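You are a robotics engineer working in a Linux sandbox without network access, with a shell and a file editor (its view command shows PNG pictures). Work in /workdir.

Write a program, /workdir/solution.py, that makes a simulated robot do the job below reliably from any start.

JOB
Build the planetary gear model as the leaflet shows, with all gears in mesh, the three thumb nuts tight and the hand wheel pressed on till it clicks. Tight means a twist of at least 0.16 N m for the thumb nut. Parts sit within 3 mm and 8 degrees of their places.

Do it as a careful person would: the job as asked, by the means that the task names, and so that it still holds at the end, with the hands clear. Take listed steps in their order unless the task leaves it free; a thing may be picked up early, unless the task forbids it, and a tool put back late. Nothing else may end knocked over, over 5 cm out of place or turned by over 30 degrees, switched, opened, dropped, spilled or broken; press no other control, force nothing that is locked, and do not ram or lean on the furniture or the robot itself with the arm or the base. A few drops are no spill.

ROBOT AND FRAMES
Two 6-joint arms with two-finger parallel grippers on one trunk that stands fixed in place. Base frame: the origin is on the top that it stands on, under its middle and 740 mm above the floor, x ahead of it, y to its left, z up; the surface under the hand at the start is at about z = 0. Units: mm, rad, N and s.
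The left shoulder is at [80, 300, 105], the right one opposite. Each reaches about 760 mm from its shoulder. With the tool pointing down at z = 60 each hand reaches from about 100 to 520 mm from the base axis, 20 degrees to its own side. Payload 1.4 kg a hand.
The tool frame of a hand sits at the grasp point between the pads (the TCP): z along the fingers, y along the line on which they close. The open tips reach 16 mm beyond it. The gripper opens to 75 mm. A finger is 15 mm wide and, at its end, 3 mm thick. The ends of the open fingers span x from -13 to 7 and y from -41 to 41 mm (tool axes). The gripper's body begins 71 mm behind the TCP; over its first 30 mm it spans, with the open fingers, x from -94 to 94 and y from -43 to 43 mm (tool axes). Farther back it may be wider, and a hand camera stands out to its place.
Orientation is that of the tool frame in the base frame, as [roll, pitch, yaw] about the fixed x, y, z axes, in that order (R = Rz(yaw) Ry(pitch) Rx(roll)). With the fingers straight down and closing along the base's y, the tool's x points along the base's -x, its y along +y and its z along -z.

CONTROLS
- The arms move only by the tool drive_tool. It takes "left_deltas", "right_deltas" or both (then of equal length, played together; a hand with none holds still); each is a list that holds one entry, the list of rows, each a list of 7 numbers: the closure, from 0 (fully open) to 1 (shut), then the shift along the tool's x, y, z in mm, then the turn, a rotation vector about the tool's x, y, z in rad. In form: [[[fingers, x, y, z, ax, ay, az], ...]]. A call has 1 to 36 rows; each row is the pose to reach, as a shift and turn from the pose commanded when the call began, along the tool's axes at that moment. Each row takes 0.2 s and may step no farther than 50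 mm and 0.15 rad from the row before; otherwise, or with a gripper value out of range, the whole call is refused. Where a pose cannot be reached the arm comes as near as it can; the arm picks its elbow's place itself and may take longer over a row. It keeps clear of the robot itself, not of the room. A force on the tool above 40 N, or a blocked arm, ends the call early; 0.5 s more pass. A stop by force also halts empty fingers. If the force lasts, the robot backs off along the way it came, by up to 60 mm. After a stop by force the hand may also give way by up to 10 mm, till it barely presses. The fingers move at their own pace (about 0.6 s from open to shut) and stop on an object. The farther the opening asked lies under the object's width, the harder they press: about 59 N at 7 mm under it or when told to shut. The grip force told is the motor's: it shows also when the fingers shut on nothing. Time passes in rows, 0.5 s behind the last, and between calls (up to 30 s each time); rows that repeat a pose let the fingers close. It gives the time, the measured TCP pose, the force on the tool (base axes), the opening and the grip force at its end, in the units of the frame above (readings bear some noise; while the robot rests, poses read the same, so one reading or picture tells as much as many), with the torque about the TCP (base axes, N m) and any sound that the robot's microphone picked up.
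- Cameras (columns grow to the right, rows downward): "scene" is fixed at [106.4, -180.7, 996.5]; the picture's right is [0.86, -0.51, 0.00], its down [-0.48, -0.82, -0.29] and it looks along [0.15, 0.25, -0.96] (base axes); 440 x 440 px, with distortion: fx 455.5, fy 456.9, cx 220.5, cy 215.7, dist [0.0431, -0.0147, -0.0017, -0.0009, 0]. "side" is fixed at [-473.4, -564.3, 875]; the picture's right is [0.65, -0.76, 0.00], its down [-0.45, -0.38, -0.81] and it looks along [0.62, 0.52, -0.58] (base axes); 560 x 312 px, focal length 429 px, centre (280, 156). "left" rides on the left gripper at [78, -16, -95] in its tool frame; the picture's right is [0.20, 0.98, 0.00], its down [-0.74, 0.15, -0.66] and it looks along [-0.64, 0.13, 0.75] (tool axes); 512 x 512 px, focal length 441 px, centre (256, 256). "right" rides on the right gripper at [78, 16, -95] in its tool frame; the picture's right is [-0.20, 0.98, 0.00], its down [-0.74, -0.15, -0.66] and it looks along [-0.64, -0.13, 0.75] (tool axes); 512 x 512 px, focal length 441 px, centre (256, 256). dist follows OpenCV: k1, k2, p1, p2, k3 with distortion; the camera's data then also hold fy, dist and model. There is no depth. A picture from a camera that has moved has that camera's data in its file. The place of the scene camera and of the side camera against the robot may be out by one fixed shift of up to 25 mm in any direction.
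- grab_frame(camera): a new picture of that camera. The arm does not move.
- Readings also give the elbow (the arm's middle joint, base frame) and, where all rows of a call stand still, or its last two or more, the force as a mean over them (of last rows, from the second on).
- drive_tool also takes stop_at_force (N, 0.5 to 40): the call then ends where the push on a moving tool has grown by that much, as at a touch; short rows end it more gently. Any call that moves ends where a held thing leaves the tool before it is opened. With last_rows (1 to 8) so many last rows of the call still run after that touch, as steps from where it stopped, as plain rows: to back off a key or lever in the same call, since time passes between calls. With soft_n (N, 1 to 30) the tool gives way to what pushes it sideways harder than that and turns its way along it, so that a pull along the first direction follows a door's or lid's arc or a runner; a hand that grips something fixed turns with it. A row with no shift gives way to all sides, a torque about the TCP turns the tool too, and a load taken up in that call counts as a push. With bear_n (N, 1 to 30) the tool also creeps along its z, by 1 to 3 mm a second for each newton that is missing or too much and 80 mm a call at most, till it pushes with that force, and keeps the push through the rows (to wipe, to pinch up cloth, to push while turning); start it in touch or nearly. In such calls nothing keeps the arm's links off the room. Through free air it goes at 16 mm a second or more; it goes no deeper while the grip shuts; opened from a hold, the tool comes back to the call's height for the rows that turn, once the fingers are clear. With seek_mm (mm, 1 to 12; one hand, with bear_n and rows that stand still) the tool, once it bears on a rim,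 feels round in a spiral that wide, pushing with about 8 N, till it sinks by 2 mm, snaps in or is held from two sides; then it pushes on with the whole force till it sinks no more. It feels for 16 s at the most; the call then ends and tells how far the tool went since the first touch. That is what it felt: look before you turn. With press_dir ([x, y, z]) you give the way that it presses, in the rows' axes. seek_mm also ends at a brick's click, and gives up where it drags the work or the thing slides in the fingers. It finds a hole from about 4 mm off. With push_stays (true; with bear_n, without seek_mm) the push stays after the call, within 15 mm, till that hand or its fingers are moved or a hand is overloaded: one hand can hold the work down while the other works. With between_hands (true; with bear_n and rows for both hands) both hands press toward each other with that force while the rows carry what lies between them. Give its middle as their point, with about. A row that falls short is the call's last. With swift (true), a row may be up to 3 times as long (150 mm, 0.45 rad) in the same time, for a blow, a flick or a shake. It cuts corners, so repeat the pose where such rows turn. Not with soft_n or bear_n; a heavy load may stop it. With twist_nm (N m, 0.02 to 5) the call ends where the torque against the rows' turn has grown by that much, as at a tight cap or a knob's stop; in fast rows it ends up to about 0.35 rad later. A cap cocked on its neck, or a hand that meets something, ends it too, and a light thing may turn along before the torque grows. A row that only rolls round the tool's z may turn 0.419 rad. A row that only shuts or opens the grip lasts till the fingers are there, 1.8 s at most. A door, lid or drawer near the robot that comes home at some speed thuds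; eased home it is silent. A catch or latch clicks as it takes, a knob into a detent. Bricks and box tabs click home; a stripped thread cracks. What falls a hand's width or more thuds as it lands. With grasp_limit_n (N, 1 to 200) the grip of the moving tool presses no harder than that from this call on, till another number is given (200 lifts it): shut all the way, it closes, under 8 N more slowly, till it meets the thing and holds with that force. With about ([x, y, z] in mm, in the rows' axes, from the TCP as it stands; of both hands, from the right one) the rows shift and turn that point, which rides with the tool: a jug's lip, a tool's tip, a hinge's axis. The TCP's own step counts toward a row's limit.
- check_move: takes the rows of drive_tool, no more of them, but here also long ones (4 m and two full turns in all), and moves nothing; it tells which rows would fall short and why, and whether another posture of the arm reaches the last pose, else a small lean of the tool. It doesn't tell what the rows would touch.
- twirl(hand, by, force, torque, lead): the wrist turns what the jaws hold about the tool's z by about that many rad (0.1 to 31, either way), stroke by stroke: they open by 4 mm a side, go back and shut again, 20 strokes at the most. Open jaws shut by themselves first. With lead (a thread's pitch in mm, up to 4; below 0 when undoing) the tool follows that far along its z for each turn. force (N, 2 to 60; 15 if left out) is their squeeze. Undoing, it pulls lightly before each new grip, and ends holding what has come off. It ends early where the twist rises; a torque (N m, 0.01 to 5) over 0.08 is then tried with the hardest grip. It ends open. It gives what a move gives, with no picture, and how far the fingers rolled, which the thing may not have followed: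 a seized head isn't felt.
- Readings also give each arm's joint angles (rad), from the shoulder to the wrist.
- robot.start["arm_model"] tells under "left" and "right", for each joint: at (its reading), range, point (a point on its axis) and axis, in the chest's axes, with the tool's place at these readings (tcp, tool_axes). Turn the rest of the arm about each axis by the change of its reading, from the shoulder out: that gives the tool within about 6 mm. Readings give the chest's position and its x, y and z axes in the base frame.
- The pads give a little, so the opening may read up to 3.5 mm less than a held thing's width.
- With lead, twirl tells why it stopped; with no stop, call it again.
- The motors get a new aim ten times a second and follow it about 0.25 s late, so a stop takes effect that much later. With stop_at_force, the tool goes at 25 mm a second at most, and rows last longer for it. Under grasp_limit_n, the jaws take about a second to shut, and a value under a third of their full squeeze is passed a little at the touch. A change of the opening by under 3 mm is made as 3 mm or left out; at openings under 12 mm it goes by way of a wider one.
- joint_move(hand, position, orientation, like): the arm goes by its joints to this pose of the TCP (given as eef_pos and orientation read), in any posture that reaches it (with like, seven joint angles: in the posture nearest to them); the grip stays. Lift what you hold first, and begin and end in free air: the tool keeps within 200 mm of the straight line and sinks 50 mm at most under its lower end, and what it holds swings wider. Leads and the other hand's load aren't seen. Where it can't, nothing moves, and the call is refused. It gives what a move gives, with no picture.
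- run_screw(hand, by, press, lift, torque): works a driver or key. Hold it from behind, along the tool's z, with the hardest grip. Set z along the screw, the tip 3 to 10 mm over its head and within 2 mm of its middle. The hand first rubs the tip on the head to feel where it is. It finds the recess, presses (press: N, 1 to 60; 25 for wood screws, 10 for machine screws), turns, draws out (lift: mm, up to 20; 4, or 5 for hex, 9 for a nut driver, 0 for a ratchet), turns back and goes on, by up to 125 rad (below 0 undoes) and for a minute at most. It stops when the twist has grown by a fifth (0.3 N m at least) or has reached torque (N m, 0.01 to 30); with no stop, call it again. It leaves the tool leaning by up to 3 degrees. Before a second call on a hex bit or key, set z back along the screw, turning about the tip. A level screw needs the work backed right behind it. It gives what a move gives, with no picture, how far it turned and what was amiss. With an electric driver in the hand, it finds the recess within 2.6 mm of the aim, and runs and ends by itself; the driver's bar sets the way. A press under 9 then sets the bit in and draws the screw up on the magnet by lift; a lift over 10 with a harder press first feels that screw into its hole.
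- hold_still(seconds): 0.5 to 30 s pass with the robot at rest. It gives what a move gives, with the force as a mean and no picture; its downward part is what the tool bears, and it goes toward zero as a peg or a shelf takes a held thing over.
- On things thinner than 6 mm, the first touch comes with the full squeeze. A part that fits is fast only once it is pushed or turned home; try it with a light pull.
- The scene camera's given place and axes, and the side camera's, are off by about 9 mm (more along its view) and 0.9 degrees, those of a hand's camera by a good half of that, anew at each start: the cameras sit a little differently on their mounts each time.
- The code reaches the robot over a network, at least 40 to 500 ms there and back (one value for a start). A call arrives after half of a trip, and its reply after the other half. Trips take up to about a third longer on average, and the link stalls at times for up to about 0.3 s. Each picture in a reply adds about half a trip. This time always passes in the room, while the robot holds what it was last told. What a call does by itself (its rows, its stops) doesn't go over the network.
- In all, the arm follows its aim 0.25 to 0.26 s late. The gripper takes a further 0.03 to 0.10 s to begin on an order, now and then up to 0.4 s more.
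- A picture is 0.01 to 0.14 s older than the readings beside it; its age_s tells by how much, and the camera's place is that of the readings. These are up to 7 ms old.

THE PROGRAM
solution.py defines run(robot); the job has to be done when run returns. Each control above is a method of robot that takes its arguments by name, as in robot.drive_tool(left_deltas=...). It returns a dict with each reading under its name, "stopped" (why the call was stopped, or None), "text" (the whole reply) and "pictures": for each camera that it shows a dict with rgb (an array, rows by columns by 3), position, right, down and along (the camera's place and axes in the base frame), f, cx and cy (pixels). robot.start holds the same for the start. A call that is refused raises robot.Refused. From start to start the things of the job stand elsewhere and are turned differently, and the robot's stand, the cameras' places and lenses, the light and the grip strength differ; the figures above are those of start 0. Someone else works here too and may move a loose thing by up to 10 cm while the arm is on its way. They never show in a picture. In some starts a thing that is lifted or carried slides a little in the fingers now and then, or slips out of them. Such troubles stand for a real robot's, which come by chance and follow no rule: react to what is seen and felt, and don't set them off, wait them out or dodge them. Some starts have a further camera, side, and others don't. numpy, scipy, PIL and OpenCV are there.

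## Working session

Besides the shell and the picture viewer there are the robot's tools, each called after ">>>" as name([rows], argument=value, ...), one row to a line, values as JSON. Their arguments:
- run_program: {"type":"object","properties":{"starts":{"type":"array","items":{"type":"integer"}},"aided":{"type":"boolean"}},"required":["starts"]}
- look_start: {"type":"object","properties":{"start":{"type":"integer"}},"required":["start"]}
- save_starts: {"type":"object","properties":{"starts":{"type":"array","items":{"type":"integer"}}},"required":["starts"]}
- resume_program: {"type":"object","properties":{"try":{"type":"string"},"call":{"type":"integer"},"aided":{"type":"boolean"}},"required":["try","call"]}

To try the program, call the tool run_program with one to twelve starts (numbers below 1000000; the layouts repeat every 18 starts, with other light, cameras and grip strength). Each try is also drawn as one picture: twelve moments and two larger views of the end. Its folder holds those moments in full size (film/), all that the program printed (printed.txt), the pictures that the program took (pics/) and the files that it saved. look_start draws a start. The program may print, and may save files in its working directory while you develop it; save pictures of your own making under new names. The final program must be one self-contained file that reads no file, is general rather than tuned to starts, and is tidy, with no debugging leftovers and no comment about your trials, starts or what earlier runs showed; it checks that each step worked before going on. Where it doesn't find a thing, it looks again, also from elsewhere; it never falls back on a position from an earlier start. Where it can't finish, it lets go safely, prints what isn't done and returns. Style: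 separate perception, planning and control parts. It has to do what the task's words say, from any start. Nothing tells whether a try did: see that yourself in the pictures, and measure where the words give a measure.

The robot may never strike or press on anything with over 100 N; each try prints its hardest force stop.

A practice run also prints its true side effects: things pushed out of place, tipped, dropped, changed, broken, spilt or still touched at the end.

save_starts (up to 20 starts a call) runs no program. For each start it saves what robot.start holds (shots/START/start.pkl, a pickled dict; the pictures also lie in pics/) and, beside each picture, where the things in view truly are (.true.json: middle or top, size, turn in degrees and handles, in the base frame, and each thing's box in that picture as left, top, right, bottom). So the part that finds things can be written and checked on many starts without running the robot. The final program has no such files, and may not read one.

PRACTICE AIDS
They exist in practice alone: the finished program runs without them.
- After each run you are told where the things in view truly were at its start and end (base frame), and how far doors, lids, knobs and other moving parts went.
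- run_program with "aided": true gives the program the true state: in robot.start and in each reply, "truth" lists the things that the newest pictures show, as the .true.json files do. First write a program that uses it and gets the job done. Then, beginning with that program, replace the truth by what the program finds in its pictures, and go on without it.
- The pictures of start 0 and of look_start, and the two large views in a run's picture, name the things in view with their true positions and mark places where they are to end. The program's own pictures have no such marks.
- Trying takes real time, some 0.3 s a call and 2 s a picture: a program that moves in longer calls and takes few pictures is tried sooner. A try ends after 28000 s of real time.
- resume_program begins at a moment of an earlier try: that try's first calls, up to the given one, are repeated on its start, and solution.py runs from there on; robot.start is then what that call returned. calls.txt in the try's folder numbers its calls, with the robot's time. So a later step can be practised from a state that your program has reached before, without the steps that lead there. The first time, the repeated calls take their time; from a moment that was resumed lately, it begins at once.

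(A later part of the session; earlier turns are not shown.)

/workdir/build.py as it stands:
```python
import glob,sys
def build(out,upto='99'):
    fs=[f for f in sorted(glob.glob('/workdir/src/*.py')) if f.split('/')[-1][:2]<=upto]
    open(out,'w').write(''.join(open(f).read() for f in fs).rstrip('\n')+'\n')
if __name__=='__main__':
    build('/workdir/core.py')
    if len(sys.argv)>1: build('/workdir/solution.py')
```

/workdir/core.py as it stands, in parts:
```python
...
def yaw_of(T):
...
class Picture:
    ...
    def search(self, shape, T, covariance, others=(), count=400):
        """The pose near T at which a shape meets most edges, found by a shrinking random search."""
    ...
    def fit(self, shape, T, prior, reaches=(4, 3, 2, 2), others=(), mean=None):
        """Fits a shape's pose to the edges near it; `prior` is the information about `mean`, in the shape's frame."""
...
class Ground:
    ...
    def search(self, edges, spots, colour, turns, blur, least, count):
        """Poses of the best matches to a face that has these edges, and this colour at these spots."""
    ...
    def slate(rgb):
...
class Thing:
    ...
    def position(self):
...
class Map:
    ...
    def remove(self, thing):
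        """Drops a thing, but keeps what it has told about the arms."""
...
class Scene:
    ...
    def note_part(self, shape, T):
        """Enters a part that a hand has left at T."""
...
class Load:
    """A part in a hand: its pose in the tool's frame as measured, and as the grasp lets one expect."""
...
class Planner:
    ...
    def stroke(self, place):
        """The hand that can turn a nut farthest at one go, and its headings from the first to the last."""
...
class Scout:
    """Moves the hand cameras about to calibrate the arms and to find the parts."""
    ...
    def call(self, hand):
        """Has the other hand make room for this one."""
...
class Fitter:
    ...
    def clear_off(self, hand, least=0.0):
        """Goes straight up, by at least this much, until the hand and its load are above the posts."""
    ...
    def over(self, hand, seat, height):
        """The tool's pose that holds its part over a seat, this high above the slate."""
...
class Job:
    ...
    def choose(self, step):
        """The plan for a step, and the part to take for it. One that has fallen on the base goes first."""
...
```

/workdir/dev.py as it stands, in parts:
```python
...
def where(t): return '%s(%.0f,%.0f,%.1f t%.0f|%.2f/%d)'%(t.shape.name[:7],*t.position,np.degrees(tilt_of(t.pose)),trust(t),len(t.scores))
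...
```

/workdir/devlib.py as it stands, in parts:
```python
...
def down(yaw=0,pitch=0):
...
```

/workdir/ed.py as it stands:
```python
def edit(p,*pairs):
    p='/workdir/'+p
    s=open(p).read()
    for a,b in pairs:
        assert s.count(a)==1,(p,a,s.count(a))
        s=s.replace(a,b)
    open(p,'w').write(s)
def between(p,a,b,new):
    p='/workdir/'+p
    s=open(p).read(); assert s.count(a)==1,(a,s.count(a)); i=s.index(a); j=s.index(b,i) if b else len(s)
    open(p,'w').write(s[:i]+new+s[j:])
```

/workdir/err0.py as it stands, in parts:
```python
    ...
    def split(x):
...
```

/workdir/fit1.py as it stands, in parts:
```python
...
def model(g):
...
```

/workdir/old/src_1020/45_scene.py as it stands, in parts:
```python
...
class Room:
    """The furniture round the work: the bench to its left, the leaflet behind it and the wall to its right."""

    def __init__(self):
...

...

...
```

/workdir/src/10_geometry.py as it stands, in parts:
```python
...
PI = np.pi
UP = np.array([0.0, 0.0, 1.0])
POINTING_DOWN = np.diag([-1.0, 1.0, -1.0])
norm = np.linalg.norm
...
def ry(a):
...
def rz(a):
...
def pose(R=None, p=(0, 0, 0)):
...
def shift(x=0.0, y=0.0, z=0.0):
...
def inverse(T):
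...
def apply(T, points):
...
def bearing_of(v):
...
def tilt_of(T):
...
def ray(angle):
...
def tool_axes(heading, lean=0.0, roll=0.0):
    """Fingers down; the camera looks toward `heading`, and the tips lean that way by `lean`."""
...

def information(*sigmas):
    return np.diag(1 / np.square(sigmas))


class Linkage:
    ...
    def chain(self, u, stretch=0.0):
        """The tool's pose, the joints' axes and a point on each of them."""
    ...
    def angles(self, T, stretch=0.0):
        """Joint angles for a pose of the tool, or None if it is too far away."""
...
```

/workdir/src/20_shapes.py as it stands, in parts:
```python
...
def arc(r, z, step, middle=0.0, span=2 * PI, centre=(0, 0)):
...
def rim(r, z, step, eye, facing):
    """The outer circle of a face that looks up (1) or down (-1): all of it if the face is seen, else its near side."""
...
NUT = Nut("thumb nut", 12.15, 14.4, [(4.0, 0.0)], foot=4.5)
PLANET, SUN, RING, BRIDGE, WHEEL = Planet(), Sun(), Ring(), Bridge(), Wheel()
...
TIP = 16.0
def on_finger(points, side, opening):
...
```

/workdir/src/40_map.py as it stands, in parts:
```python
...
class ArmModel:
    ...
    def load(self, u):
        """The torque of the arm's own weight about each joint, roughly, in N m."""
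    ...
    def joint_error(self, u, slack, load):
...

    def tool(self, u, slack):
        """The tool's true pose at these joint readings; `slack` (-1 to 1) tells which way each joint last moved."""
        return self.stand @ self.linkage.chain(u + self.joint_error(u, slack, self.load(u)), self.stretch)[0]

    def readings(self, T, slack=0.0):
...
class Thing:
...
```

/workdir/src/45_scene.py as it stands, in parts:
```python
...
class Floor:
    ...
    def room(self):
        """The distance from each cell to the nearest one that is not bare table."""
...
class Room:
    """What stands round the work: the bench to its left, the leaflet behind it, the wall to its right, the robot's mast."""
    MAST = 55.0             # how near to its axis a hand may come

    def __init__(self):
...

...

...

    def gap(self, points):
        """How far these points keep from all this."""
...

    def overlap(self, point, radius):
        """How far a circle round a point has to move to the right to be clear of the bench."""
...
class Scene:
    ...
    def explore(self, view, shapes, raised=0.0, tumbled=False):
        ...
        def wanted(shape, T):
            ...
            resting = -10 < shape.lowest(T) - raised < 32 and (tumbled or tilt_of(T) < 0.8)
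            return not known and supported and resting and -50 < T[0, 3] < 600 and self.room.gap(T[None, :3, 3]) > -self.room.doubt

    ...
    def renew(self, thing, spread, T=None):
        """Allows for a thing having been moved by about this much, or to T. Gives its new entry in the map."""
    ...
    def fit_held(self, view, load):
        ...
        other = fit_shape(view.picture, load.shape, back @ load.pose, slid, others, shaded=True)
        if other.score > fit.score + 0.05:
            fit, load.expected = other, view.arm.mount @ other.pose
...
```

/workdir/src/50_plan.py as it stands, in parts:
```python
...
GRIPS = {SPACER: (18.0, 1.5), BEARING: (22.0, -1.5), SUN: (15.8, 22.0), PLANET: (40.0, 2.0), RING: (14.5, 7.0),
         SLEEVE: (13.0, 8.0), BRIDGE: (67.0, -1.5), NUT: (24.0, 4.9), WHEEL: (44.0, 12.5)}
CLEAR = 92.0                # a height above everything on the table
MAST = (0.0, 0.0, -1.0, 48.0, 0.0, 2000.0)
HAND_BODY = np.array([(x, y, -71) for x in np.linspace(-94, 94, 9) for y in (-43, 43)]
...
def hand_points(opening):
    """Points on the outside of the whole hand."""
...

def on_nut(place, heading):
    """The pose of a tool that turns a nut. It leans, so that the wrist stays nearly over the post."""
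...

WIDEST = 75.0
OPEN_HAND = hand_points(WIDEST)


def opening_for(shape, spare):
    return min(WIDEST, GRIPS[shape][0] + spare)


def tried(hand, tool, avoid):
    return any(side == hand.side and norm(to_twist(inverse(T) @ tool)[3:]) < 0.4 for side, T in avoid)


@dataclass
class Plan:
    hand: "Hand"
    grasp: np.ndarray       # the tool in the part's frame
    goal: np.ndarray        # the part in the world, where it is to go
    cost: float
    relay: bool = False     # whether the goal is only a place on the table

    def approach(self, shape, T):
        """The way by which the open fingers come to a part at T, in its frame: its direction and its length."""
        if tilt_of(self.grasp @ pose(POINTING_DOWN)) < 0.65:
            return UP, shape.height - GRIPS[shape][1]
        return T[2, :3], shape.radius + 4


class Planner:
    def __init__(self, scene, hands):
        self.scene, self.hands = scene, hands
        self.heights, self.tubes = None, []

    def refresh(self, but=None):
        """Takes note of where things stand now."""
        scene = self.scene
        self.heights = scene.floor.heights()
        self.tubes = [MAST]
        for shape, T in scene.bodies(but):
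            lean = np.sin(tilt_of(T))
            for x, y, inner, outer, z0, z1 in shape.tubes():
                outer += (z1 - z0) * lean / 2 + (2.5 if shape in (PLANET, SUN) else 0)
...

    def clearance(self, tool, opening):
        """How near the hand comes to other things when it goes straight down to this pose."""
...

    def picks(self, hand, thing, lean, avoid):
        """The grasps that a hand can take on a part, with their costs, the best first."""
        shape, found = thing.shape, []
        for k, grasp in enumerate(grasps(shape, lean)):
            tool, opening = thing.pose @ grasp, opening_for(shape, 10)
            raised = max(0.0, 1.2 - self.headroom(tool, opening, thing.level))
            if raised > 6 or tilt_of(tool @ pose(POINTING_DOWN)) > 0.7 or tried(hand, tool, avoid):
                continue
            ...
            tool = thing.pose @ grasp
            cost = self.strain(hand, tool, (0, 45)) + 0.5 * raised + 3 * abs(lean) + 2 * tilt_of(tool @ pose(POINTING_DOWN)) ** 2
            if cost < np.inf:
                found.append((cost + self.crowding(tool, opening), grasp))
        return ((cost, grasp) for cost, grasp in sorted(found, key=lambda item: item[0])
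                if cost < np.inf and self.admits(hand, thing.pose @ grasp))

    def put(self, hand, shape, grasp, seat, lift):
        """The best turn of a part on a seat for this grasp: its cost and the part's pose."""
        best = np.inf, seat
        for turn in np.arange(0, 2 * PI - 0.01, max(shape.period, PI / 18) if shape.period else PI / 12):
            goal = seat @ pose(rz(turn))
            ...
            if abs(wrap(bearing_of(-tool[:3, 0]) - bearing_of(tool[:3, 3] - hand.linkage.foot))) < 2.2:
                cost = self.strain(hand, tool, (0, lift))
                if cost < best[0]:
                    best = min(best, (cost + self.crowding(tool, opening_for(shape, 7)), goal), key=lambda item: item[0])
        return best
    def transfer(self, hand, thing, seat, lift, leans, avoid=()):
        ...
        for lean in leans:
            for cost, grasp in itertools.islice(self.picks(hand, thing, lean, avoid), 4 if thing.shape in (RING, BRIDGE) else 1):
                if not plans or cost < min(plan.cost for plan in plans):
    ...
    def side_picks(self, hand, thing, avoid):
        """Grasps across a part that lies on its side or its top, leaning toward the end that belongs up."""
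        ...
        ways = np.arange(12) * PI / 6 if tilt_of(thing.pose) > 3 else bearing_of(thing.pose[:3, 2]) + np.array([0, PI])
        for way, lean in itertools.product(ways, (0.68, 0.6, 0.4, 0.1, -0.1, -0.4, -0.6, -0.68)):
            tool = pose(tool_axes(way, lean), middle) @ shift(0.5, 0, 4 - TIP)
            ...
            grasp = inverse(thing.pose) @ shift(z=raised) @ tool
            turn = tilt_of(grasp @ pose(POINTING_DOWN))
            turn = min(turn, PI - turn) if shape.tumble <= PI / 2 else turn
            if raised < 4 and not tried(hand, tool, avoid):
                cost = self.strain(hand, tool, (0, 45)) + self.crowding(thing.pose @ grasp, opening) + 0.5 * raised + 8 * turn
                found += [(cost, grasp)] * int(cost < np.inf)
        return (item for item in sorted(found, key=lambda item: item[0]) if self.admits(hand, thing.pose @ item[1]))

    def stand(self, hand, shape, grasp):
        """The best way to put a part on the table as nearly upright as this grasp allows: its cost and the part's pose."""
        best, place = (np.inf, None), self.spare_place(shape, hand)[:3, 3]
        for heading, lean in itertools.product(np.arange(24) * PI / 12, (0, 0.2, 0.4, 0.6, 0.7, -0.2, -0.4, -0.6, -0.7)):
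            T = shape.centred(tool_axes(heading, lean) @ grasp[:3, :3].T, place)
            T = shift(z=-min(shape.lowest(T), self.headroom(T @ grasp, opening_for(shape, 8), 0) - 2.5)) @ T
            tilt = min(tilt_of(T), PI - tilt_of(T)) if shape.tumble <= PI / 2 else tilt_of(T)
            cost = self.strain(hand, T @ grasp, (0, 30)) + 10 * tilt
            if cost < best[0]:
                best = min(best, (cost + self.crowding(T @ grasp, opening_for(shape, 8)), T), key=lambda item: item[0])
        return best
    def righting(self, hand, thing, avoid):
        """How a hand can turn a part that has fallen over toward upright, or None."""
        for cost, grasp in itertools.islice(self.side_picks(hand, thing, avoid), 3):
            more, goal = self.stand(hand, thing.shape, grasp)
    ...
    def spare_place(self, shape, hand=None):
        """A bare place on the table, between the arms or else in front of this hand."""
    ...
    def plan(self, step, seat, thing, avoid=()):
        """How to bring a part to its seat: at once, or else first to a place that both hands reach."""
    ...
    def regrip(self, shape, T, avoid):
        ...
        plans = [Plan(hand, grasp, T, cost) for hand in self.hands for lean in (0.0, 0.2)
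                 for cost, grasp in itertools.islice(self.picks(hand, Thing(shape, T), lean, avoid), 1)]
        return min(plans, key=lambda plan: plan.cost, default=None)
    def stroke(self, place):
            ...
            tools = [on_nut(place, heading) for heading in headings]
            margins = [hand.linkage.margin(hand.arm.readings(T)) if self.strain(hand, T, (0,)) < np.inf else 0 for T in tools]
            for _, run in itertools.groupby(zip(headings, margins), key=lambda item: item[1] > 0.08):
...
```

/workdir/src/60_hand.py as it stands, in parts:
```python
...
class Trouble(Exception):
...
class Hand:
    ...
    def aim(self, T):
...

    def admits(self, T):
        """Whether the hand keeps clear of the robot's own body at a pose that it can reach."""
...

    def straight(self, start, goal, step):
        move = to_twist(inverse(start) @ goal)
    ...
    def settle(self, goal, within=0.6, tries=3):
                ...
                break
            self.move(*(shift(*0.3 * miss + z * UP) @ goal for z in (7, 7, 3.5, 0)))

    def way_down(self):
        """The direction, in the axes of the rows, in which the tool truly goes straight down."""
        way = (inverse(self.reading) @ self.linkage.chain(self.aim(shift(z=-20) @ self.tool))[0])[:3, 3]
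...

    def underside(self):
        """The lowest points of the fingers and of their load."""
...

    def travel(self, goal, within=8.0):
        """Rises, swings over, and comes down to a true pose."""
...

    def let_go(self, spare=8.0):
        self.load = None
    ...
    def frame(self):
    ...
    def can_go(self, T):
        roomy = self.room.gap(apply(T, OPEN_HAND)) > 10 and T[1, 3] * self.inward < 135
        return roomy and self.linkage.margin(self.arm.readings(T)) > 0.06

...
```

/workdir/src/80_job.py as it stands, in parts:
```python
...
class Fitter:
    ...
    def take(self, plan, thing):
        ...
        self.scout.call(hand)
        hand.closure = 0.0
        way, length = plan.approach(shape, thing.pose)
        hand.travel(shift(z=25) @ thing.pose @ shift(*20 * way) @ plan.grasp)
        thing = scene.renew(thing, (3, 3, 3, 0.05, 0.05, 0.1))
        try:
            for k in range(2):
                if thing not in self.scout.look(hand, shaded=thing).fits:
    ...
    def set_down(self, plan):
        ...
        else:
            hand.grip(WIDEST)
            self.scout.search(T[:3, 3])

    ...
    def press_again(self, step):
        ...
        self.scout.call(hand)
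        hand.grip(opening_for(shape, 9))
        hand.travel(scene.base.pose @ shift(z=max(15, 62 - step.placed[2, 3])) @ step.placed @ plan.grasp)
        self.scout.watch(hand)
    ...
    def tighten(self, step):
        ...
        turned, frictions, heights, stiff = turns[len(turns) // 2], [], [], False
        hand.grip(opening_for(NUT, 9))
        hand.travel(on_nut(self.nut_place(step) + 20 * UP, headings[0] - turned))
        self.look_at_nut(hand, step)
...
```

```bash
cd /workdir && sed -n '/^TIP/,$p' src/20_shapes.py && cat > e.py <<'EOF'
from ed import *
edit('src/10_geometry.py',('''def information(*sigmas):''','''def moved(T, balls):
    """Balls, given as rows of x, y, z and radius, in T's parent frame."""
    return np.c_[apply(T, balls[:, :3]), balls[:, 3]]


def to_segment(points, a, b):
    along = np.subtract(b, a)
    return norm(points - a - np.clip((points - a) @ along / (along @ along), 0, 1)[:, None] * along, axis=1)


def beyond(*excesses):
    """The signed distance to a block, from how far points lie outside it along each of its axes."""
    return norm(np.maximum(excesses, 0), axis=0) + np.minimum(np.max(excesses, 0), 0)


def information(*sigmas):'''))
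edit('src/40_map.py',('''    def tool(self, u, slack):
        """The tool's true pose at these joint readings; `slack` (-1 to 1) tells which way each joint last moved."""
        return self.stand @ self.linkage.chain(u + self.joint_error(u, slack, self.load(u)), self.stretch)[0]
''','''    def angles(self, u, slack=0.0):
        """The true joint angles at these readings; `slack` (-1 to 1) tells which way each joint last moved."""
        return u + self.joint_error(u, slack, self.load(u))

    def tool(self, u, slack):
        return self.stand @ self.linkage.chain(self.angles(u, slack), self.stretch)[0]
'''))
edit('src/45_scene.py',('''the wall to its right, the robot's mast."""
    MAST = 55.0             # how near to its axis a hand may come
''','''the wall to its right."""
'''),
('''-50 < T[0, 3] < 600 and self.room.gap(T[None, :3, 3]) > -self.room.doubt''','''free and not mounted'''),
('''            return not known and''','''            free = -50 < T[0, 3] < 600 and norm(T[:2, 3]) > 50 and self.room.gap(np.array([(*T[:3, 3], 0)])) > -self.room.doubt
            mounted = any(s is shape and norm((self.base.pose @ seat - T)[:2, 3]) < shape.radius for s, seat in self.model.mounted)
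            return not known and'''),
('''        if other.score > fit.score + 0.05:''','''        if other.score > fit.score + 0.05 + 0.3 * tilt_of(inverse(fit.pose) @ other.pose):'''))
between('src/45_scene.py','    def gap(self, points):','    def overlap(','''    def gap(self, balls):
        """How far these balls keep from all this."""
        if self.middle is None:
            return np.inf
        x, y, z = (apply(inverse(self.bench), balls[:, :3]) + (self.doubt, self.doubt, 0)).T
        bench, upon_bench = beyond(-x, -y, z), beyond(55 - x, 30 - y, z - 120)
        x, y, z = (balls[:, :3] - (*self.middle, 0)).T
        leaflet_stand = beyond(0.9 * (185 + 0.5 * z - x), np.abs(y) - 250, z - 290)
        return (np.min([bench, upon_bench, leaflet_stand, y + 630], 0) - balls[:, 3]).min()

''')
between('src/50_plan.py','MAST = (0.0','def on_nut(','''WIDEST = 75.0

# Balls (x, y, z, radius) that cover the right gripper's body, and a finger, with y counted from its pad.
BODY_BALLS = np.array([(84, 18, -106, 16), (58, 0, -115, 20), (32, 0, -123, 22), (-46, 0, -109, 45), (-43, 0, -165, 39)]
                      + [(x, y, -89, 18) for x in (-76, -44, -12) for y in (-25, 0, 25)])
FINGER_BALLS = np.array([(7 + s * (back - 7), y, TIP - up, 0)
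                         for up, back, thick in ((0, -7, 3), (8, -13, 4.3), (16, -19, 5.6), (28, -30, 7.6), (40, -41, 12.5), (53, -53, 18))
                         for s in (0, 0.33, 0.67, 1) for y in (0, thick + s * (3 - thick))]
                        + [(-7, 11.5, -66, 16), (-25, 10, -66, 15), (-44, 9.5, -70, 15), (-60, 3, -60, 14), (-79, 0.5, -67, 22)])


def hand_balls(opening, side):
    fingers = [np.c_[on_finger(FINGER_BALLS[:, :3], s, opening), FINGER_BALLS[:, 3]] for s in (1, -1)]
    return np.vstack([*fingers, BODY_BALLS * (1, 1 if side == "right" else -1, 1, 1)])


class Bulk:
    """The room that an arm takes up at these joint angles, with a hand that is covered by these balls."""

    def __init__(self, linkage, u, hand):
        T, axes, (self.foot, self.shoulder, self.elbow, knuckle, wrist, _) = linkage.chain(u)
        self.end = np.r_[moved(T, hand), [(*knuckle, 50), (*wrist + 67 * axes[4] + (knuckle - wrist) / 6, 40)]]
        self.balls = np.r_[self.end, [(*self.elbow, 55), (*(self.elbow + knuckle) / 2, 40)]]

    def own_gap(self):
        """How far the wrist and the hand keep from the arm's foot and upper link, and from the robot's mast."""
        points, ground = self.end[:, :3], self.foot * (1, 1, 0)
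        gaps = [beyond(*(np.abs(points - ground) - (36, 113, 64)).T), to_segment(points, ground, ground + 60 * UP) - 47,
                norm(points - (self.foot + self.shoulder) / 2, axis=1) - 58, to_segment(points, self.shoulder, self.elbow) - 36,
                to_segment(points, (0, 0, 0), (0, 0, 65)) - 47, to_segment(points, (-4, 0, 98), (-201, 0, 500)) - 26]
        return (np.min(gaps, 0) - self.end[:, 3]).min()


def grasps(shape, lean):
    """Poses of the tool, in the part's frame, in which it can hold the part."""
    width, tips = GRIPS[shape]
    height = (tips + 4 + 5 * abs(np.sin(lean))) * UP
    if shape is RING:
        places = [(58.75 * ray(a), a + s * PI / 2) for a in np.arange(0.5, 36, 2) * PI / 18 for s in (1, -1)]
    elif shape is BRIDGE:
        places = [((47 - width / 2) * ray(a), a + s * PI / 2) for a in np.arange(3) * shape.period for s in (1, -1)]
    else:
        places = [(np.zeros(3), a) for a in (np.arange(0.5, 12) * PI / 6 if shape is PLANET else np.arange(24) * PI / 12)]
    back = 2.0 if shape is PLANET else 0.5
    return [pose(tool_axes(heading, lean), p + height) @ shift(back, 0, 4 - TIP) for p, heading in places]


''')
edit('src/50_plan.py',('''WIDEST = 75.0
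OPEN_HAND = hand_points(WIDEST)


''',''),('self.tubes = [MAST]','self.tubes = []'))
between('src/50_plan.py','    def clearance(self','    def picks(','''    def clearance(self, hand, tool, opening):
        """How near a hand comes to other things when it goes straight down to this pose."""
        balls = moved(tool, hand_balls(opening, hand.side))
        x, y, inner, outer, _, top = np.array(self.tubes).T[:, :, None]
        r = np.hypot(balls[:, 0] - x, balls[:, 1] - y)
        things = beyond(np.maximum(r - outer, inner - r), balls[:, 2] - top) - balls[:, 3]
        body = balls[balls[:, 3] > 0]
        return min(things.min(), (body[:, 2] - body[:, 3] - self.floor(body[:, :3])).min() - 2)

    def headroom(self, tool, opening, level):
        """How far the fingertips stay above the table, the boards and the slate."""
        tips = [on_finger([(x, y, TIP) for x in (-7, 7) for y in (0, 3)], side, opening + 3) for side in (1, -1)]
        points = apply(tool, np.vstack(tips))
        floor = self.floor(points)
        return (points[:, 2] - (np.maximum(floor, 6) if level in (None, 6) else floor)).min()

    def strain(self, hand, tool, lifts, opening):
        """A cost of having the tool at this pose and at these heights above it; infinite if it cannot."""
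        readings = [hand.arm.readings(shift(z=lift) @ tool) for lift in lifts]
        margin = min(map(hand.linkage.margin, readings))
        if margin < 0.03 or tool[1, 3] * hand.inward > 135:
            return np.inf
        gap = min(hand.gap(u, opening) for u in readings)
        return np.inf if gap < 3 else 0.08 / margin + 0.15 * readings[-1][5] ** 2 + 12 / gap

    def crowding(self, hand, tool, opening):
        gap = self.clearance(hand, tool, opening)
        return np.inf if gap < 0.5 else 4 / gap

    def widest(self, hand, thing, tools):
        """The widest opening with which a hand can look at a part from these poses."""
        self.refresh(but=thing)
        least = opening_for(thing.shape, 10)
        for opening in np.arange(WIDEST, least, -10):
            if all(self.strain(hand, T, (0,), opening + 8) + self.crowding(hand, T, opening + 8) < np.inf for T in tools):
                return opening
        return least

''')
edit('src/50_plan.py',
('''            cost = self.strain(hand, tool, (0, 45)) + 0.5 * raised + 3 * abs(lean) + 2 * tilt_of(tool @ pose(POINTING_DOWN)) ** 2
            if cost < np.inf:
                found.append((cost + self.crowding(tool, opening), grasp))
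        return ((cost, grasp) for cost, grasp in sorted(found, key=lambda item: item[0])
                if cost < np.inf and self.admits(hand, thing.pose @ grasp))''',
'''            cost = self.strain(hand, tool, (0, 45), opening) + 0.5 * raised + 3 * abs(lean) + 2 * slant(tool) ** 2
            if cost < np.inf:
                found.append((cost + self.crowding(hand, tool, opening), grasp))
        return cheapest(found)'''),
('tilt_of(tool @ pose(POINTING_DOWN)) > 0.7','slant(tool) > 0.7'),
('for k, grasp in enumerate(grasps(shape, lean)):','for grasp in grasps(shape, lean):'),
('if tilt_of(self.grasp @ pose(POINTING_DOWN)) < 0.65','if slant(self.grasp) < 0.65'),
('turn = tilt_of(grasp @ pose(POINTING_DOWN))\n            turn = min(turn, PI - turn) if shape.tumble <= PI / 2 else turn','turn = min(slant(grasp), PI - slant(grasp)) if shape.tumble <= PI / 2 else slant(grasp)'),
('''def tried(hand''','''def slant(tool):
    """The angle between a tool's fingers and straight down."""
    return tilt_of(tool @ pose(POINTING_DOWN))


def cheapest(options):
    """Those of these pairs that have a finite cost as their first item, in the order of it."""
    return sorted((option for option in options if option[0] < np.inf), key=lambda option: option[0])


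def tried(hand'''),
('''        best = np.inf, seat
''','''        best, opening = (np.inf, seat), opening_for(shape, 7)
'''),
('''                cost = self.strain(hand, tool, (0, lift))
                if cost < best[0]:
                    best = min(best, (cost + self.crowding(tool, opening_for(shape, 7)), goal), key=lambda item: item[0])''',
'''                cost = self.strain(hand, tool, (0, lift), opening)
                if cost < best[0]:
                    best = min(best, (cost + self.crowding(hand, tool, opening), goal), key=lambda item: item[0])'''),
('itertools.islice(self.picks(hand, thing, lean, avoid), 4 if thing.shape in (RING, BRIDGE) else 1)','self.picks(hand, thing, lean, avoid)[:4 if thing.shape in (RING, BRIDGE) else 1]'),
('(0.68, 0.6, 0.4, 0.1, -0.1, -0.4, -0.6, -0.68)','(0.75, 0.68, 0.6, 0.4, 0.1, -0.1, -0.4, -0.52, -0.6)'),
('''                cost = self.strain(hand, tool, (0, 45)) + self.crowding(thing.pose @ grasp, opening) + 0.5 * raised + 8 * turn
                found += [(cost, grasp)] * int(cost < np.inf)
        return (item for item in sorted(found, key=lambda item: item[0]) if self.admits(hand, thing.pose @ item[1]))''',
'''                cost = self.strain(hand, tool, (0, 45), opening) + self.crowding(hand, thing.pose @ grasp, opening)
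                found.append((cost + 0.5 * raised + 8 * turn, grasp))
        return cheapest(found)'''),
('''        best, place = (np.inf, None), self.spare_place(shape, hand)[:3, 3]
        for heading, lean in itertools.product(np.arange(24) * PI / 12, (0, 0.2, 0.4, 0.6, 0.7, -0.2, -0.4, -0.6, -0.7)):''',
'''        best, place, opening = (np.inf, None), self.spare_place(shape, hand)[:3, 3], opening_for(shape, 8)
        for heading, lean in itertools.product(np.arange(24) * PI / 12, (0, 0.2, 0.4, 0.6, 0.7, 0.78, -0.2, -0.4, -0.52, -0.6)):'''),
('self.headroom(T @ grasp, opening_for(shape, 8), 0)','self.headroom(T @ grasp, opening, 0)'),
('self.strain(hand, T @ grasp, (0, 30)) + 10','self.strain(hand, T @ grasp, (0, 30, 60), opening) + 10'),
('self.crowding(T @ grasp, opening_for(shape, 8))','self.crowding(hand, T @ grasp, opening)'),
('itertools.islice(self.side_picks(hand, thing, avoid), 3)','self.side_picks(hand, thing, avoid)[:3]'),
('itertools.islice(self.picks(hand, Thing(shape, T), lean, avoid), 1)','self.picks(hand, Thing(shape, T), lean, avoid)[:1]'),
('if self.strain(hand, T, (0,)) < np.inf else 0 for T in tools]','if self.strain(hand, T, (0,), opening_for(NUT, 9)) < np.inf else 0\n                       for T in tools]'))
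between('src/60_hand.py','    def admits(self, T):','    def straight(','''    def gap(self, u, opening=None):
        """How far the arm keeps from the robot's body and the furniture at these joint readings: as read, and truly."""
        hand = hand_balls(self.opening if opening is None else opening, self.side)
        laden = np.r_[hand, np.pad(self.rim(), ((0, 0), (0, 1)))]
        read, true = Bulk(self.linkage, u, hand), Bulk(self.linkage, self.arm.angles(u), laden)
        return min(read.own_gap(), true.own_gap(), self.room.gap(moved(self.arm.stand, true.balls)))

''')
between('src/60_hand.py','    def underside(self):','    def travel(','''    def rim(self):
        """Points round the underside of the part in the fingers, if there is one."""
        if not self.load:
            return np.zeros((0, 3))
        return apply(self.load.pose, arc(self.load.shape.radius, 0, self.load.shape.radius / 2)[:, :3])

    def underside(self):
        """The lowest points of the fingers and of their load."""
        return np.r_[[(x, y, TIP) for x in (-7, 7) for y in (-41, 41)], self.rim()]

    def lowest(self, T):
        return apply(T, self.underside())[:, 2].min()

    def squeeze(self, path):
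        """How much nearer to anything a way comes than it should."""
        stops = [u for u in map(self.linkage.angles, path) if u is not None]
        gaps = [self.gap(a + (b - a) * s) for a, b in zip(stops, stops[1:]) for s in (0, 1 / 3, 2 / 3)] + [self.gap(stops[-1])]
        return min(12, gaps[0], gaps[-1]) - min(gaps)

    def aloft(self, T):
        """A pose above T that is clear of everything, moved in or out and leaned as far as the arm needs."""
        low, found = self.linkage.chain(self.aim(T))[0], []
        T = shift(y=-self.room.overlap(T[:3, 3], max(75, norm(self.underside(), axis=1).max() + 5))) @ T
        out = bearing_of(T[:3, 3] - self.linkage.foot)
        changes = itertools.product(range(-90, 150, 10), np.arange(-0.4, 0.8, 0.1))
        for back, lean in sorted(changes, key=lambda c: abs(c[0]) + 200 * abs(c[1])):
            above = pose(rz(out) @ ry(-lean) @ rz(-out) @ T[:3, :3], T[:3, 3] - back * ray(out))
            above[2, 3] += max(0.0, CLEAR - self.lowest(above))
            u = self.arm.readings(above)
            if self.linkage.margin(u) > 0.015:
                way = [low, *self.straight(low, self.linkage.chain(u)[0], 35)]
                found.append((self.squeeze(way) + max(0.0, 12 - self.gap(u, WIDEST)), above))
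                if found[-1][0] < 1.5:
                    break
        if not found:
            raise Trouble(f"the {self.side} hand cannot rise from a pose")
        return cheapest(found)[0][1]

    def drawn(self, u, least, most):
        """Joint readings like these, with the tool's distance from the arm's foot brought within these bounds."""
        reach = norm(self.linkage.chain(u)[0][:2, 3] - self.linkage.foot[:2])
        if least <= reach <= most:
            return u
        return np.r_[self.aim(self.post(np.clip(reach, least, most), self.inward * np.degrees(u[0])))[:5], u[5]]

    def route(self, start, goal, attempt):
        """A swing between two joint readings, drawn in or out as far as it takes to pass, and more on later attempts."""
        routes = []
        for bounds in ((0, np.inf), (0, 220), (200, 220), (160, 170), (260, 300), (0, 170 if self.load else 120))[2 * attempt:]:
            ends = [start, self.drawn(start, *bounds), self.drawn(goal, *bounds), goal]
            path = [T for a, b in zip(ends, ends[1:]) if a is not b for T in self.swing(a, b)]
            routes.append((self.squeeze([self.linkage.chain(start)[0], *path]), path))
            if routes[-1][0] < 1.5:
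                break
        return cheapest(routes)[0][1]

''')
edit('src/60_hand.py',('''    def let_go(self''','''    def spread(self, opening=WIDEST):
        """Sets the empty fingers to an opening; to open them, it first goes where there is room."""
        if opening > self.opening + 3 and (self.lowest(self.tool) < 65 or self.gap(self.u, opening) < 8):
            self.travel(self.aloft(self.tool), within=np.inf)
        if abs(opening - self.opening) > 3:
            self.grip(opening)

    def let_go(self'''),
('''        roomy = self.room.gap(apply(T, OPEN_HAND)) > 10 and T[1, 3] * self.inward < 135
        return roomy and self.linkage.margin(self.arm.readings(T)) > 0.06''',
'''        u = self.arm.readings(T)
        return self.linkage.margin(u) > 0.06 and T[1, 3] * self.inward < 135 and self.gap(u) > 10'''),
('''            self.move(*(shift(*0.3 * miss + z * UP) @ goal for z in (7, 7, 3.5, 0)))
''','''            self.move(*(shift(*0.3 * miss + z * UP) @ goal for z in (7, 7, 3.5, 0)))
        if norm(self.force) > 9 and norm(self.tool[:3, 3] - goal[:3, 3]) > 2.5:
            raise Trouble(f"the {self.side} hand has met something")
'''))
between('src/80_job.py','        hand.closure = 0.0','        thing = scene.renew(thing','''        way, length = plan.approach(shape, thing.pose)
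        high, low = (shift(z=z) @ thing.pose @ shift(*along * way) @ plan.grasp for z, along in ((25, 20), (0, length + 7)))
        hand.spread(self.planner.widest(hand, thing, (high, low)))
        hand.travel(high)
''')
edit('src/80_job.py',('''            hand.grip(WIDEST)
            self.scout.search(T''','''            hand.spread()
            self.scout.search(T'''),
('''            hand.grip(WIDEST)
        if place''','''            hand.spread()
        if place'''),
('''        hand.grip(opening_for(shape, 9))
        hand.travel(''','''        hand.spread(opening_for(shape, 9))
        hand.travel('''),
('''        hand.grip(opening_for(NUT, 9))
        hand.travel(''','''        hand.spread(opening_for(NUT, 9))
        hand.travel('''))
EOF
python3 e.py && python3 build.py && python3 lint.py
```

```text
TIP = 16.0


def on_finger(points, side, opening):
    return np.asarray(points, float) * (1, side, 1) + (0, side * opening / 2, 0)


class Fingers(Shape):
    dark = True

    def __init__(self, opening):
        self.opening = opening

    def outline(self, eye, step):
        edges = []
        for side in (1, -1):
            corner = on_finger(FINGER, side, self.opening)
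            outside = side * eye[1] - self.opening / 2
            pairs = [(3, 4), (4, 5), (5, 6)] + [(0, 1), (1, 2), (2, 3)] * int(outside < -4) + [(7, 3)] * int(outside > 3)
            for a, b in (corner[list(pair[::side])] for pair in pairs):
                edges.append(line(a + 0.08 * (b - a), b - 0.08 * (b - a), step * (1 if min(a[2], b[2]) > 0 else 2.5)))
        return np.vstack(edges)

unused globals set()
unknown attrs {'drive_tool', 'hold_still', 'grab_frame', '__dict__', 'start', 'Refused'}
unused attrs {'y', 'k'}
long lines []
```

```bash
cd /workdir && python3 - <<'EOF'
from ed import *
edit('src/60_hand.py',('hand has met something")','hand has met something", goal[:3, 3])'))
EOF
python3 build.py
for d in runs/03[4-9]_start*; do s=${d##*start}; f=$(ls $d/state_*.gz 2>/dev/null | sed 's/.*state_//;s/.gz//' | sort -n | head -1); echo "$((s%18)) $d $f"; done | sort -n | awk '{printf "%s:%s:%s  ",$1,$2,$3}'
cat > reg.py <<'EOF'
"""offline planning regression"""
from off import *
import sys
def follow(h,path,**o):
    g=[h.gap(u) for u in map(h.linkage.angles,path) if u is not None]
    h.mingap=min(getattr(h,'mingap',99),min(g)); h.rows=getattr(h,'rows',0)+len(path)
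    h.reading=path[-1]; h.u=h.linkage.angles(path[-1]); h.stopped=None; h.fell_short=False; return True
def grip(h,o,force=200): h.opening=o
Hand.follow=follow; Hand.grip=grip
def sim(job,verbose):
    sc,P=job.scene,job.planner; out=[]; worst=[]
    for h in job.hands:
        h.jitter=np.zeros(6)
        out.append(h.side[0]+' no:'+str([p for p in Scout.SWEEP+Scout.FIND if not h.can_go(h.post(*p))]).replace(' ','')+' bv %d'%sum(h.lookout(sc.base.position,*v) is not None for v in Scout.BASE_VIEWS)
                   +' cam '+str([round(h.gap(h.arm.readings(h.post(*p)))) for p in ((220,10),(130,40),(130,5),(200,25),(170,-5))]))
    print('  ',*out,sep='\n   '); out=[]
    while job.steps:
        step=job.steps[0]
        for _ in range(4):
            try: plan,thing=job.choose(step)
            except Trouble as e:
                out.append('\n  FAIL %s %s %s\n'%(step.name,e,[where(t) for t in sc.parts if t.shape is step.shape])); plan=None; break
            h=plan.hand; job.scout.call(h); h.mingap=99; shape=step.shape
            way,length=plan.approach(shape,thing.pose)
            high,low=(shift(z=z)@thing.pose@shift(*a*way)@plan.grasp for z,a in ((25,20),(0,length+7)))
            w=P.widest(h,thing,(high,low)); h.spread(w); h.travel(high); h.move(low); h.grip(opening_for(shape,10)); h.move(thing.pose@plan.grasp)
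            h.grip(GRIPS[shape][0]); h.load=Load(shape,inverse(plan.grasp),inverse(plan.grasp),1); sc.map.remove(thing); job.fitter.clear_off(h,40)
            if plan.relay: h.travel(shift(z=20)@plan.goal@plan.grasp); h.move(plan.goal@plan.grasp); sc.note_part(shape,plan.goal)
            else:
                seat=pose(rz(yaw_of(inverse(sc.base.pose)@plan.goal)),step.at); h.travel(job.fitter.over(h,seat,max(65,step.entry+12))); h.move(job.fitter.over(h,seat,step.rest))
            h.load=None; h.grip(h.opening+8); job.fitter.clear_off(h,35)
            out.append('%s%s:%.1f%s%s%s'%(shape.name[:2],h.side[0].upper(),plan.cost,'>' if plan.relay else '','/w%d'%w if w<75 else '','/G%.0f'%h.mingap if h.mingap<10 else ''))
            if not plan.relay: break
        if step.shape is NUT:
            h,hd=P.stroke(apply(sc.base.pose,step.at)); out.append('[%s]'%(len(hd) if h else None))
        sc.model.mounted.append((step.shape,shift(*step.at) if plan is None else seat)); job.done.append(job.steps.pop(0))
    print('  ',*out)
if __name__=='__main__':
    for a in sys.argv[1:]:
        run,n=a.split(':'); job=load(run,int(n)); t=time.time()
        print(int(run.split('start')[1])%18,run,job.scene.base.position.round(),len(job.steps)); sim(job,0); print('   %.0fs'%(time.time()-t),flush=True)
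EOF
```

```text
0:runs/034_start36:177  0:runs/035_start54:116  0:runs/039_start72:132  1:runs/035_start55:122  1:runs/039_start73:138  2:runs/035_start56:104  3:runs/035_start57:126  3:runs/039_start75:121  4:runs/035_start58:119  4:runs/039_start76:121  5:runs/035_start59:158  6:runs/035_start60:145  6:runs/039_start78:130  7:runs/034_start43:103  7:runs/039_start79:114  8:runs/034_start44:104  8:runs/039_start80:226  9:runs/035_start63:164  9:runs/039_start81:139  10:runs/036_start64:185  11:runs/036_start65:141  11:runs/037_start65:145  11:runs/038_start65:185  12:runs/036_start66:327  12:runs/039_start84:129  13:runs/036_start67:152  14:runs/034_start50:95  14:runs/036_start68:101  14:runs/039_start86:116  15:runs/036_start69:224  17:runs/036_start71:142  
```

```bash
cd /workdir && export OMP_NUM_THREADS=1; (timeout 560 python3 reg.py 039_start72:132 039_start73:138 035_start56:104 039_start75:121 039_start76:121 035_start59:158 039_start78:130 039_start79:114 > r1.txt 2>&1 &  timeout 560 python3 reg.py 039_start86:116 039_start84:129 036_start69:224 039_start80:226 039_start81:139 036_start64:185 038_start65:185 036_start67:152 036_start71:142 > r2.txt 2>&1; wait); cat r1.txt r2.txt
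```

```text
0 039_start72 [324. 153.  25.] 20
  
   l no:[] bv 6 cam [71, 25, 26, 61, 46]
   r no:[(320,-20),(220,-35),(120,-45)] bv 6 cam [66, 26, 18, 58, 41]
   spL:1.4 spL:1.7 spL:2.1 spR:3.0 beL:1.8 beL:2.2 beR:3.0 suL:1.7 plL:1.3 plL:1.2 plL:5.6/w65/G7 riL:1.4 slL:2.9 slL:3.8 slR:4.1 brL:1.5 thR:5.5> thL:1.5 [22] thR:5.6> thL:1.4 [22] thR:12.0>/w34 thL:1.6 [22] haR:6.4> haL:2.1
   18s
1 039_start73 [318.  32.  25.] 20
  
   l no:[(320,-20),(220,-35)] bv 6 cam [67, 24, 24, 58, 43]
   r no:[] bv 6 cam [69, 25, 25, 59, 44]
   spR:2.0 spR:2.2 spL:2.0 spR:1.9 beR:2.3 beR:2.2 beR:1.9 suL:2.2 plL:1.7 plL:1.4 plL:3.0/G5 riL:1.4 slR:3.4 slR:3.2 slR:2.9 brL:1.9 thR:2.9 [22] thR:2.8 [22] thR:2.4 [22] haR:2.1
   12s
2 035_start56 [325.  50.  25.] 20
  
   l no:[(320,-20)] bv 6 cam [69, 26, 27, 60, 45]
   r no:[] bv 6 cam [68, 26, 25, 59, 44]
   
  FAIL spacer on the centre pin no spacer is to be seen []
 
  FAIL spacer on post 1 no spacer is to be seen []
 
  FAIL spacer on post 2 no spacer is to be seen []
 
  FAIL spacer on post 3 no spacer is to be seen []
 
  FAIL bearing on post 1 no bearing is to be seen []
 
  FAIL bearing on post 2 no bearing is to be seen []
 
  FAIL bearing on post 3 no bearing is to be seen []
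 
  FAIL sun gear no sun gear is to be seen []
 
  FAIL planet gear on post 1 no planet gear is to be seen []
 
  FAIL planet gear on post 2 no planet gear is to be seen []
 
  FAIL planet gear on post 3 no planet gear is to be seen []
 
  FAIL ring gear no ring gear is to be seen []
 
  FAIL sleeve on post 1 no sleeve is to be seen []
 
  FAIL sleeve on post 2 no sleeve is to be seen []
 
  FAIL sleeve on post 3 no sleeve is to be seen []
 
  FAIL bridge no bridge is to be seen []
 
  FAIL thumb nut on post 1 no thumb nut is to be seen []
 [22] 
  FAIL thumb nut on post 2 no thumb nut is to be seen []
 [22] 
  FAIL thumb nut on post 3 no thumb nut is to be seen []
 [22] 
  FAIL hand wheel no hand wheel is to be seen []

   0s
3 039_start75 [309.  47.  25.] 20
  
   l no:[(320,-20)] bv 6 cam [68, 26, 26, 59, 44]
   r no:[] bv 6 cam [70, 27, 27, 61, 46]
   spL:2.0/G2 spR:2.4 spR:2.1 spR:1.8 beR:2.5 beR:2.3 beR:2.0 suL:1.8 plL:1.5 plL:1.5 plL:1.9 riL:1.3 slR:3.6 slR:3.2/w65 slR:2.9 brL:1.7 thR:2.8 [22] thR:2.9 [22] thR:2.4 [22] haR:2.3
   12s
4 039_start76 [312.  37.  25.] 20
  
   l no:[(320,-20)] bv 6 cam [68, 24, 24, 58, 43]
   r no:[] bv 6 cam [70, 29, 27, 61, 45]
   spR:2.0 spR:2.3 spR:2.2 spR:1.9 beR:2.4 beR:2.3 beR:1.9 suL:2.8/w45/G8 plL:1.7 plL:1.4 plL:2.2/G10 riL:1.4 slR:3.4 slR:3.2/w65 slR:2.9 brL:1.9 thR:3.0 [22] thR:3.0 [22] thR:2.4 [22] haR:2.3
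   12s
5 035_start59 [336.  34.  25.] 3
  
   l no:[(320,-20),(120,105),(120,55),(120,5),(120,-45),(120,60)] bv 6 cam [59, 13, 12, 50, 34]
   r no:[] bv 6 cam [63, 20, 20, 53, 39]
   spR:2.0 
  FAIL sun gear no sun gear is to be seen []
 haR:1.9
   1s
6 039_start78 [329.  37.  25.] 20
  
   l no:[(320,-20),(220,-35)] bv 6 cam [64, 19, 17, 55, 40]
   r no:[] bv 6 cam [68, 22, 21, 59, 44]
   spR:2.0 spL:2.2 spR:2.2 spR:2.0 beR:2.5 beR:2.3 beR:2.1 suL:2.3 plL:1.9 plL:1.5 plL:3.8 riL:1.5 slR:3.6 slR:3.3 slR:3.1/w65 brL:2.0 thR:3.3 [22] thR:3.0 [22] thR:3.0 [22] haR:2.3
   12s
7 039_start79 [256. 132.  25.] 20
  
   l no:[] bv 6 cam [68, 24, 24, 58, 44]
   r no:[(320,-20),(220,-35),(120,-45)] bv 6 cam [70, 28, 27, 60, 45]
   spL:1.6 spL:1.9 spR:5.0> spL:1.4 spR:2.2 beL:1.7 beL:2.1 beR:2.3 suL:1.5 plL:1.4 plL:1.5 plL:3.6 riL:1.5 slL:2.6 slL:3.1 slR:3.2 brL:1.9 thL:2.7 [22] thL:3.5 [22] thR:2.6 [22] haR:2.8
   16s
14 039_start86 [319. -52.  25.] 20
  
   l no:[(320,-20)] bv 6 cam [61, 20, 21, 57, 43]
   r no:[] bv 6 cam [67, 18, 18, 57, 42]
   spR:1.5 spR:1.7 spR:1.6 spR:1.5 beR:1.9 beR:1.8 beR:1.6 suL:2.8 plL:3.0 plL:1.9 plL:7.9> plR:1.2 riL:1.9 slR:2.9 slR:2.8 slR:2.6/w65 brL:2.3 thR:2.6 [22] thR:2.5 [22] thR:2.3 [22] haR:2.1
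   13s
12 039_start84 [273. 199.  25.] 20
  
   l no:[] bv 6 cam [73, 28, 30, 63, 49]
   r no:[(320,-20),(220,-35),(120,105),(120,55),(120,-45),(120,60)] bv 6 cam [67, 26, 26, 58, 44]
   spL:1.4 spL:1.6 spR:5.7>/w65/G7 spL:1.4 spR:6.9> spL:1.4 beL:1.6 beL:1.7 beL:2.0 suL:1.8 plL:1.3 plL:1.3 plL:9.4>/w65/G5 plL:1.7 riL:1.6 slL:2.6 slL:3.2 slR:5.0> slL:2.3 brL:1.4 thL:2.0 [22] thL:2.5 [22] thL:3.3 [22] haL:3.9
   18s
15 036_start69 [281. 207.  25.] 13
  
   l no:[(120,105),(120,55),(120,5),(120,60)] bv 6 cam [61, 14, 14, 52, 38]
   r no:[(320,-20),(220,-35),(120,105),(120,55),(120,5),(120,-45),(120,60)] bv 6 cam [59, 9, 11, 51, 33]
   spL:1.4/G1 spL:1.5 spL:1.6 beL:1.7 beL:1.8 beL:2.1 slL:1.8 slL:2.1 slL:2.5 brL:1.8 thL:2.4 [22] thL:2.7 [22] thL:3.4 [22]
   10s
8 039_start80 [338. -48.  25.] 20
  
   l no:[(320,-20)] bv 6 cam [70, 21, 23, 60, 47]
   r no:[] bv 6 cam [66, 23, 22, 56, 41]
   spR:1.6 spR:1.9 spR:1.7 spR:1.6 beR:2.0 beR:1.8 beR:1.6 suR:1.9 plL:3.2 plL:1.7 plL:3.3 riL:1.9 slR:2.9 slR:2.7 slR:2.5/w65 brL:2.4 thR:2.3 [22] thR:2.2 [22] thR:7.1> thR:1.6 [22] haR:2.1
   13s
9 039_start81 [324. 145.  25.] 20
  
   l no:[] bv 6 cam [66, 24, 23, 56, 41]
   r no:[(320,-20),(220,-35),(120,-45)] bv 6 cam [70, 27, 27, 61, 45]
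   spL:1.4 spL:1.6 spL:2.0 spR:3.1 beL:1.7 beL:2.1 beR:3.0 suL:1.5 plL:1.3 plL:1.6 plL:2.0/w65/G9 riL:1.4 slL:2.8 slL:3.4 slR:4.2/w65 brL:1.5 thL:2.9 [22] thL:3.5 [22] thR:3.0 [22] haR:5.0> haL:2.1
   16s
10 036_start64 [320. 144.  25.] 1
  
   l no:[] bv 6 cam [66, 18, 19, 56, 42]
   r no:[(320,-20),(220,-35),(120,-45)] bv 6 cam [62, 18, 16, 54, 38]
   slR:13.8> slR:6.0>/w45 slL:1.7
   2s
Traceback (most recent call last):
  File "/workdir/reg.py", line 40, in <module>
    run,n=a.split(':'); job=load(run,int(n)); t=time.time()
                            ~~~~^^^^^^^^^^^^
  File "/workdir/off.py", line 7, in load
    def load(run,n): return undump(f'/workdir/runs/{run}/state_{n}.gz')
                            ~~~~~~^^^^^^^^^^^^^^^^^^^^^^^^^^^^^^^^^^^^^
  File "/workdir/dev.py", line 34, in undump
    with gzip.open(f,'rb') as g: return U(g).load()
                                        ~~~~~~~~~^^
EOFError: Ran out of input
```

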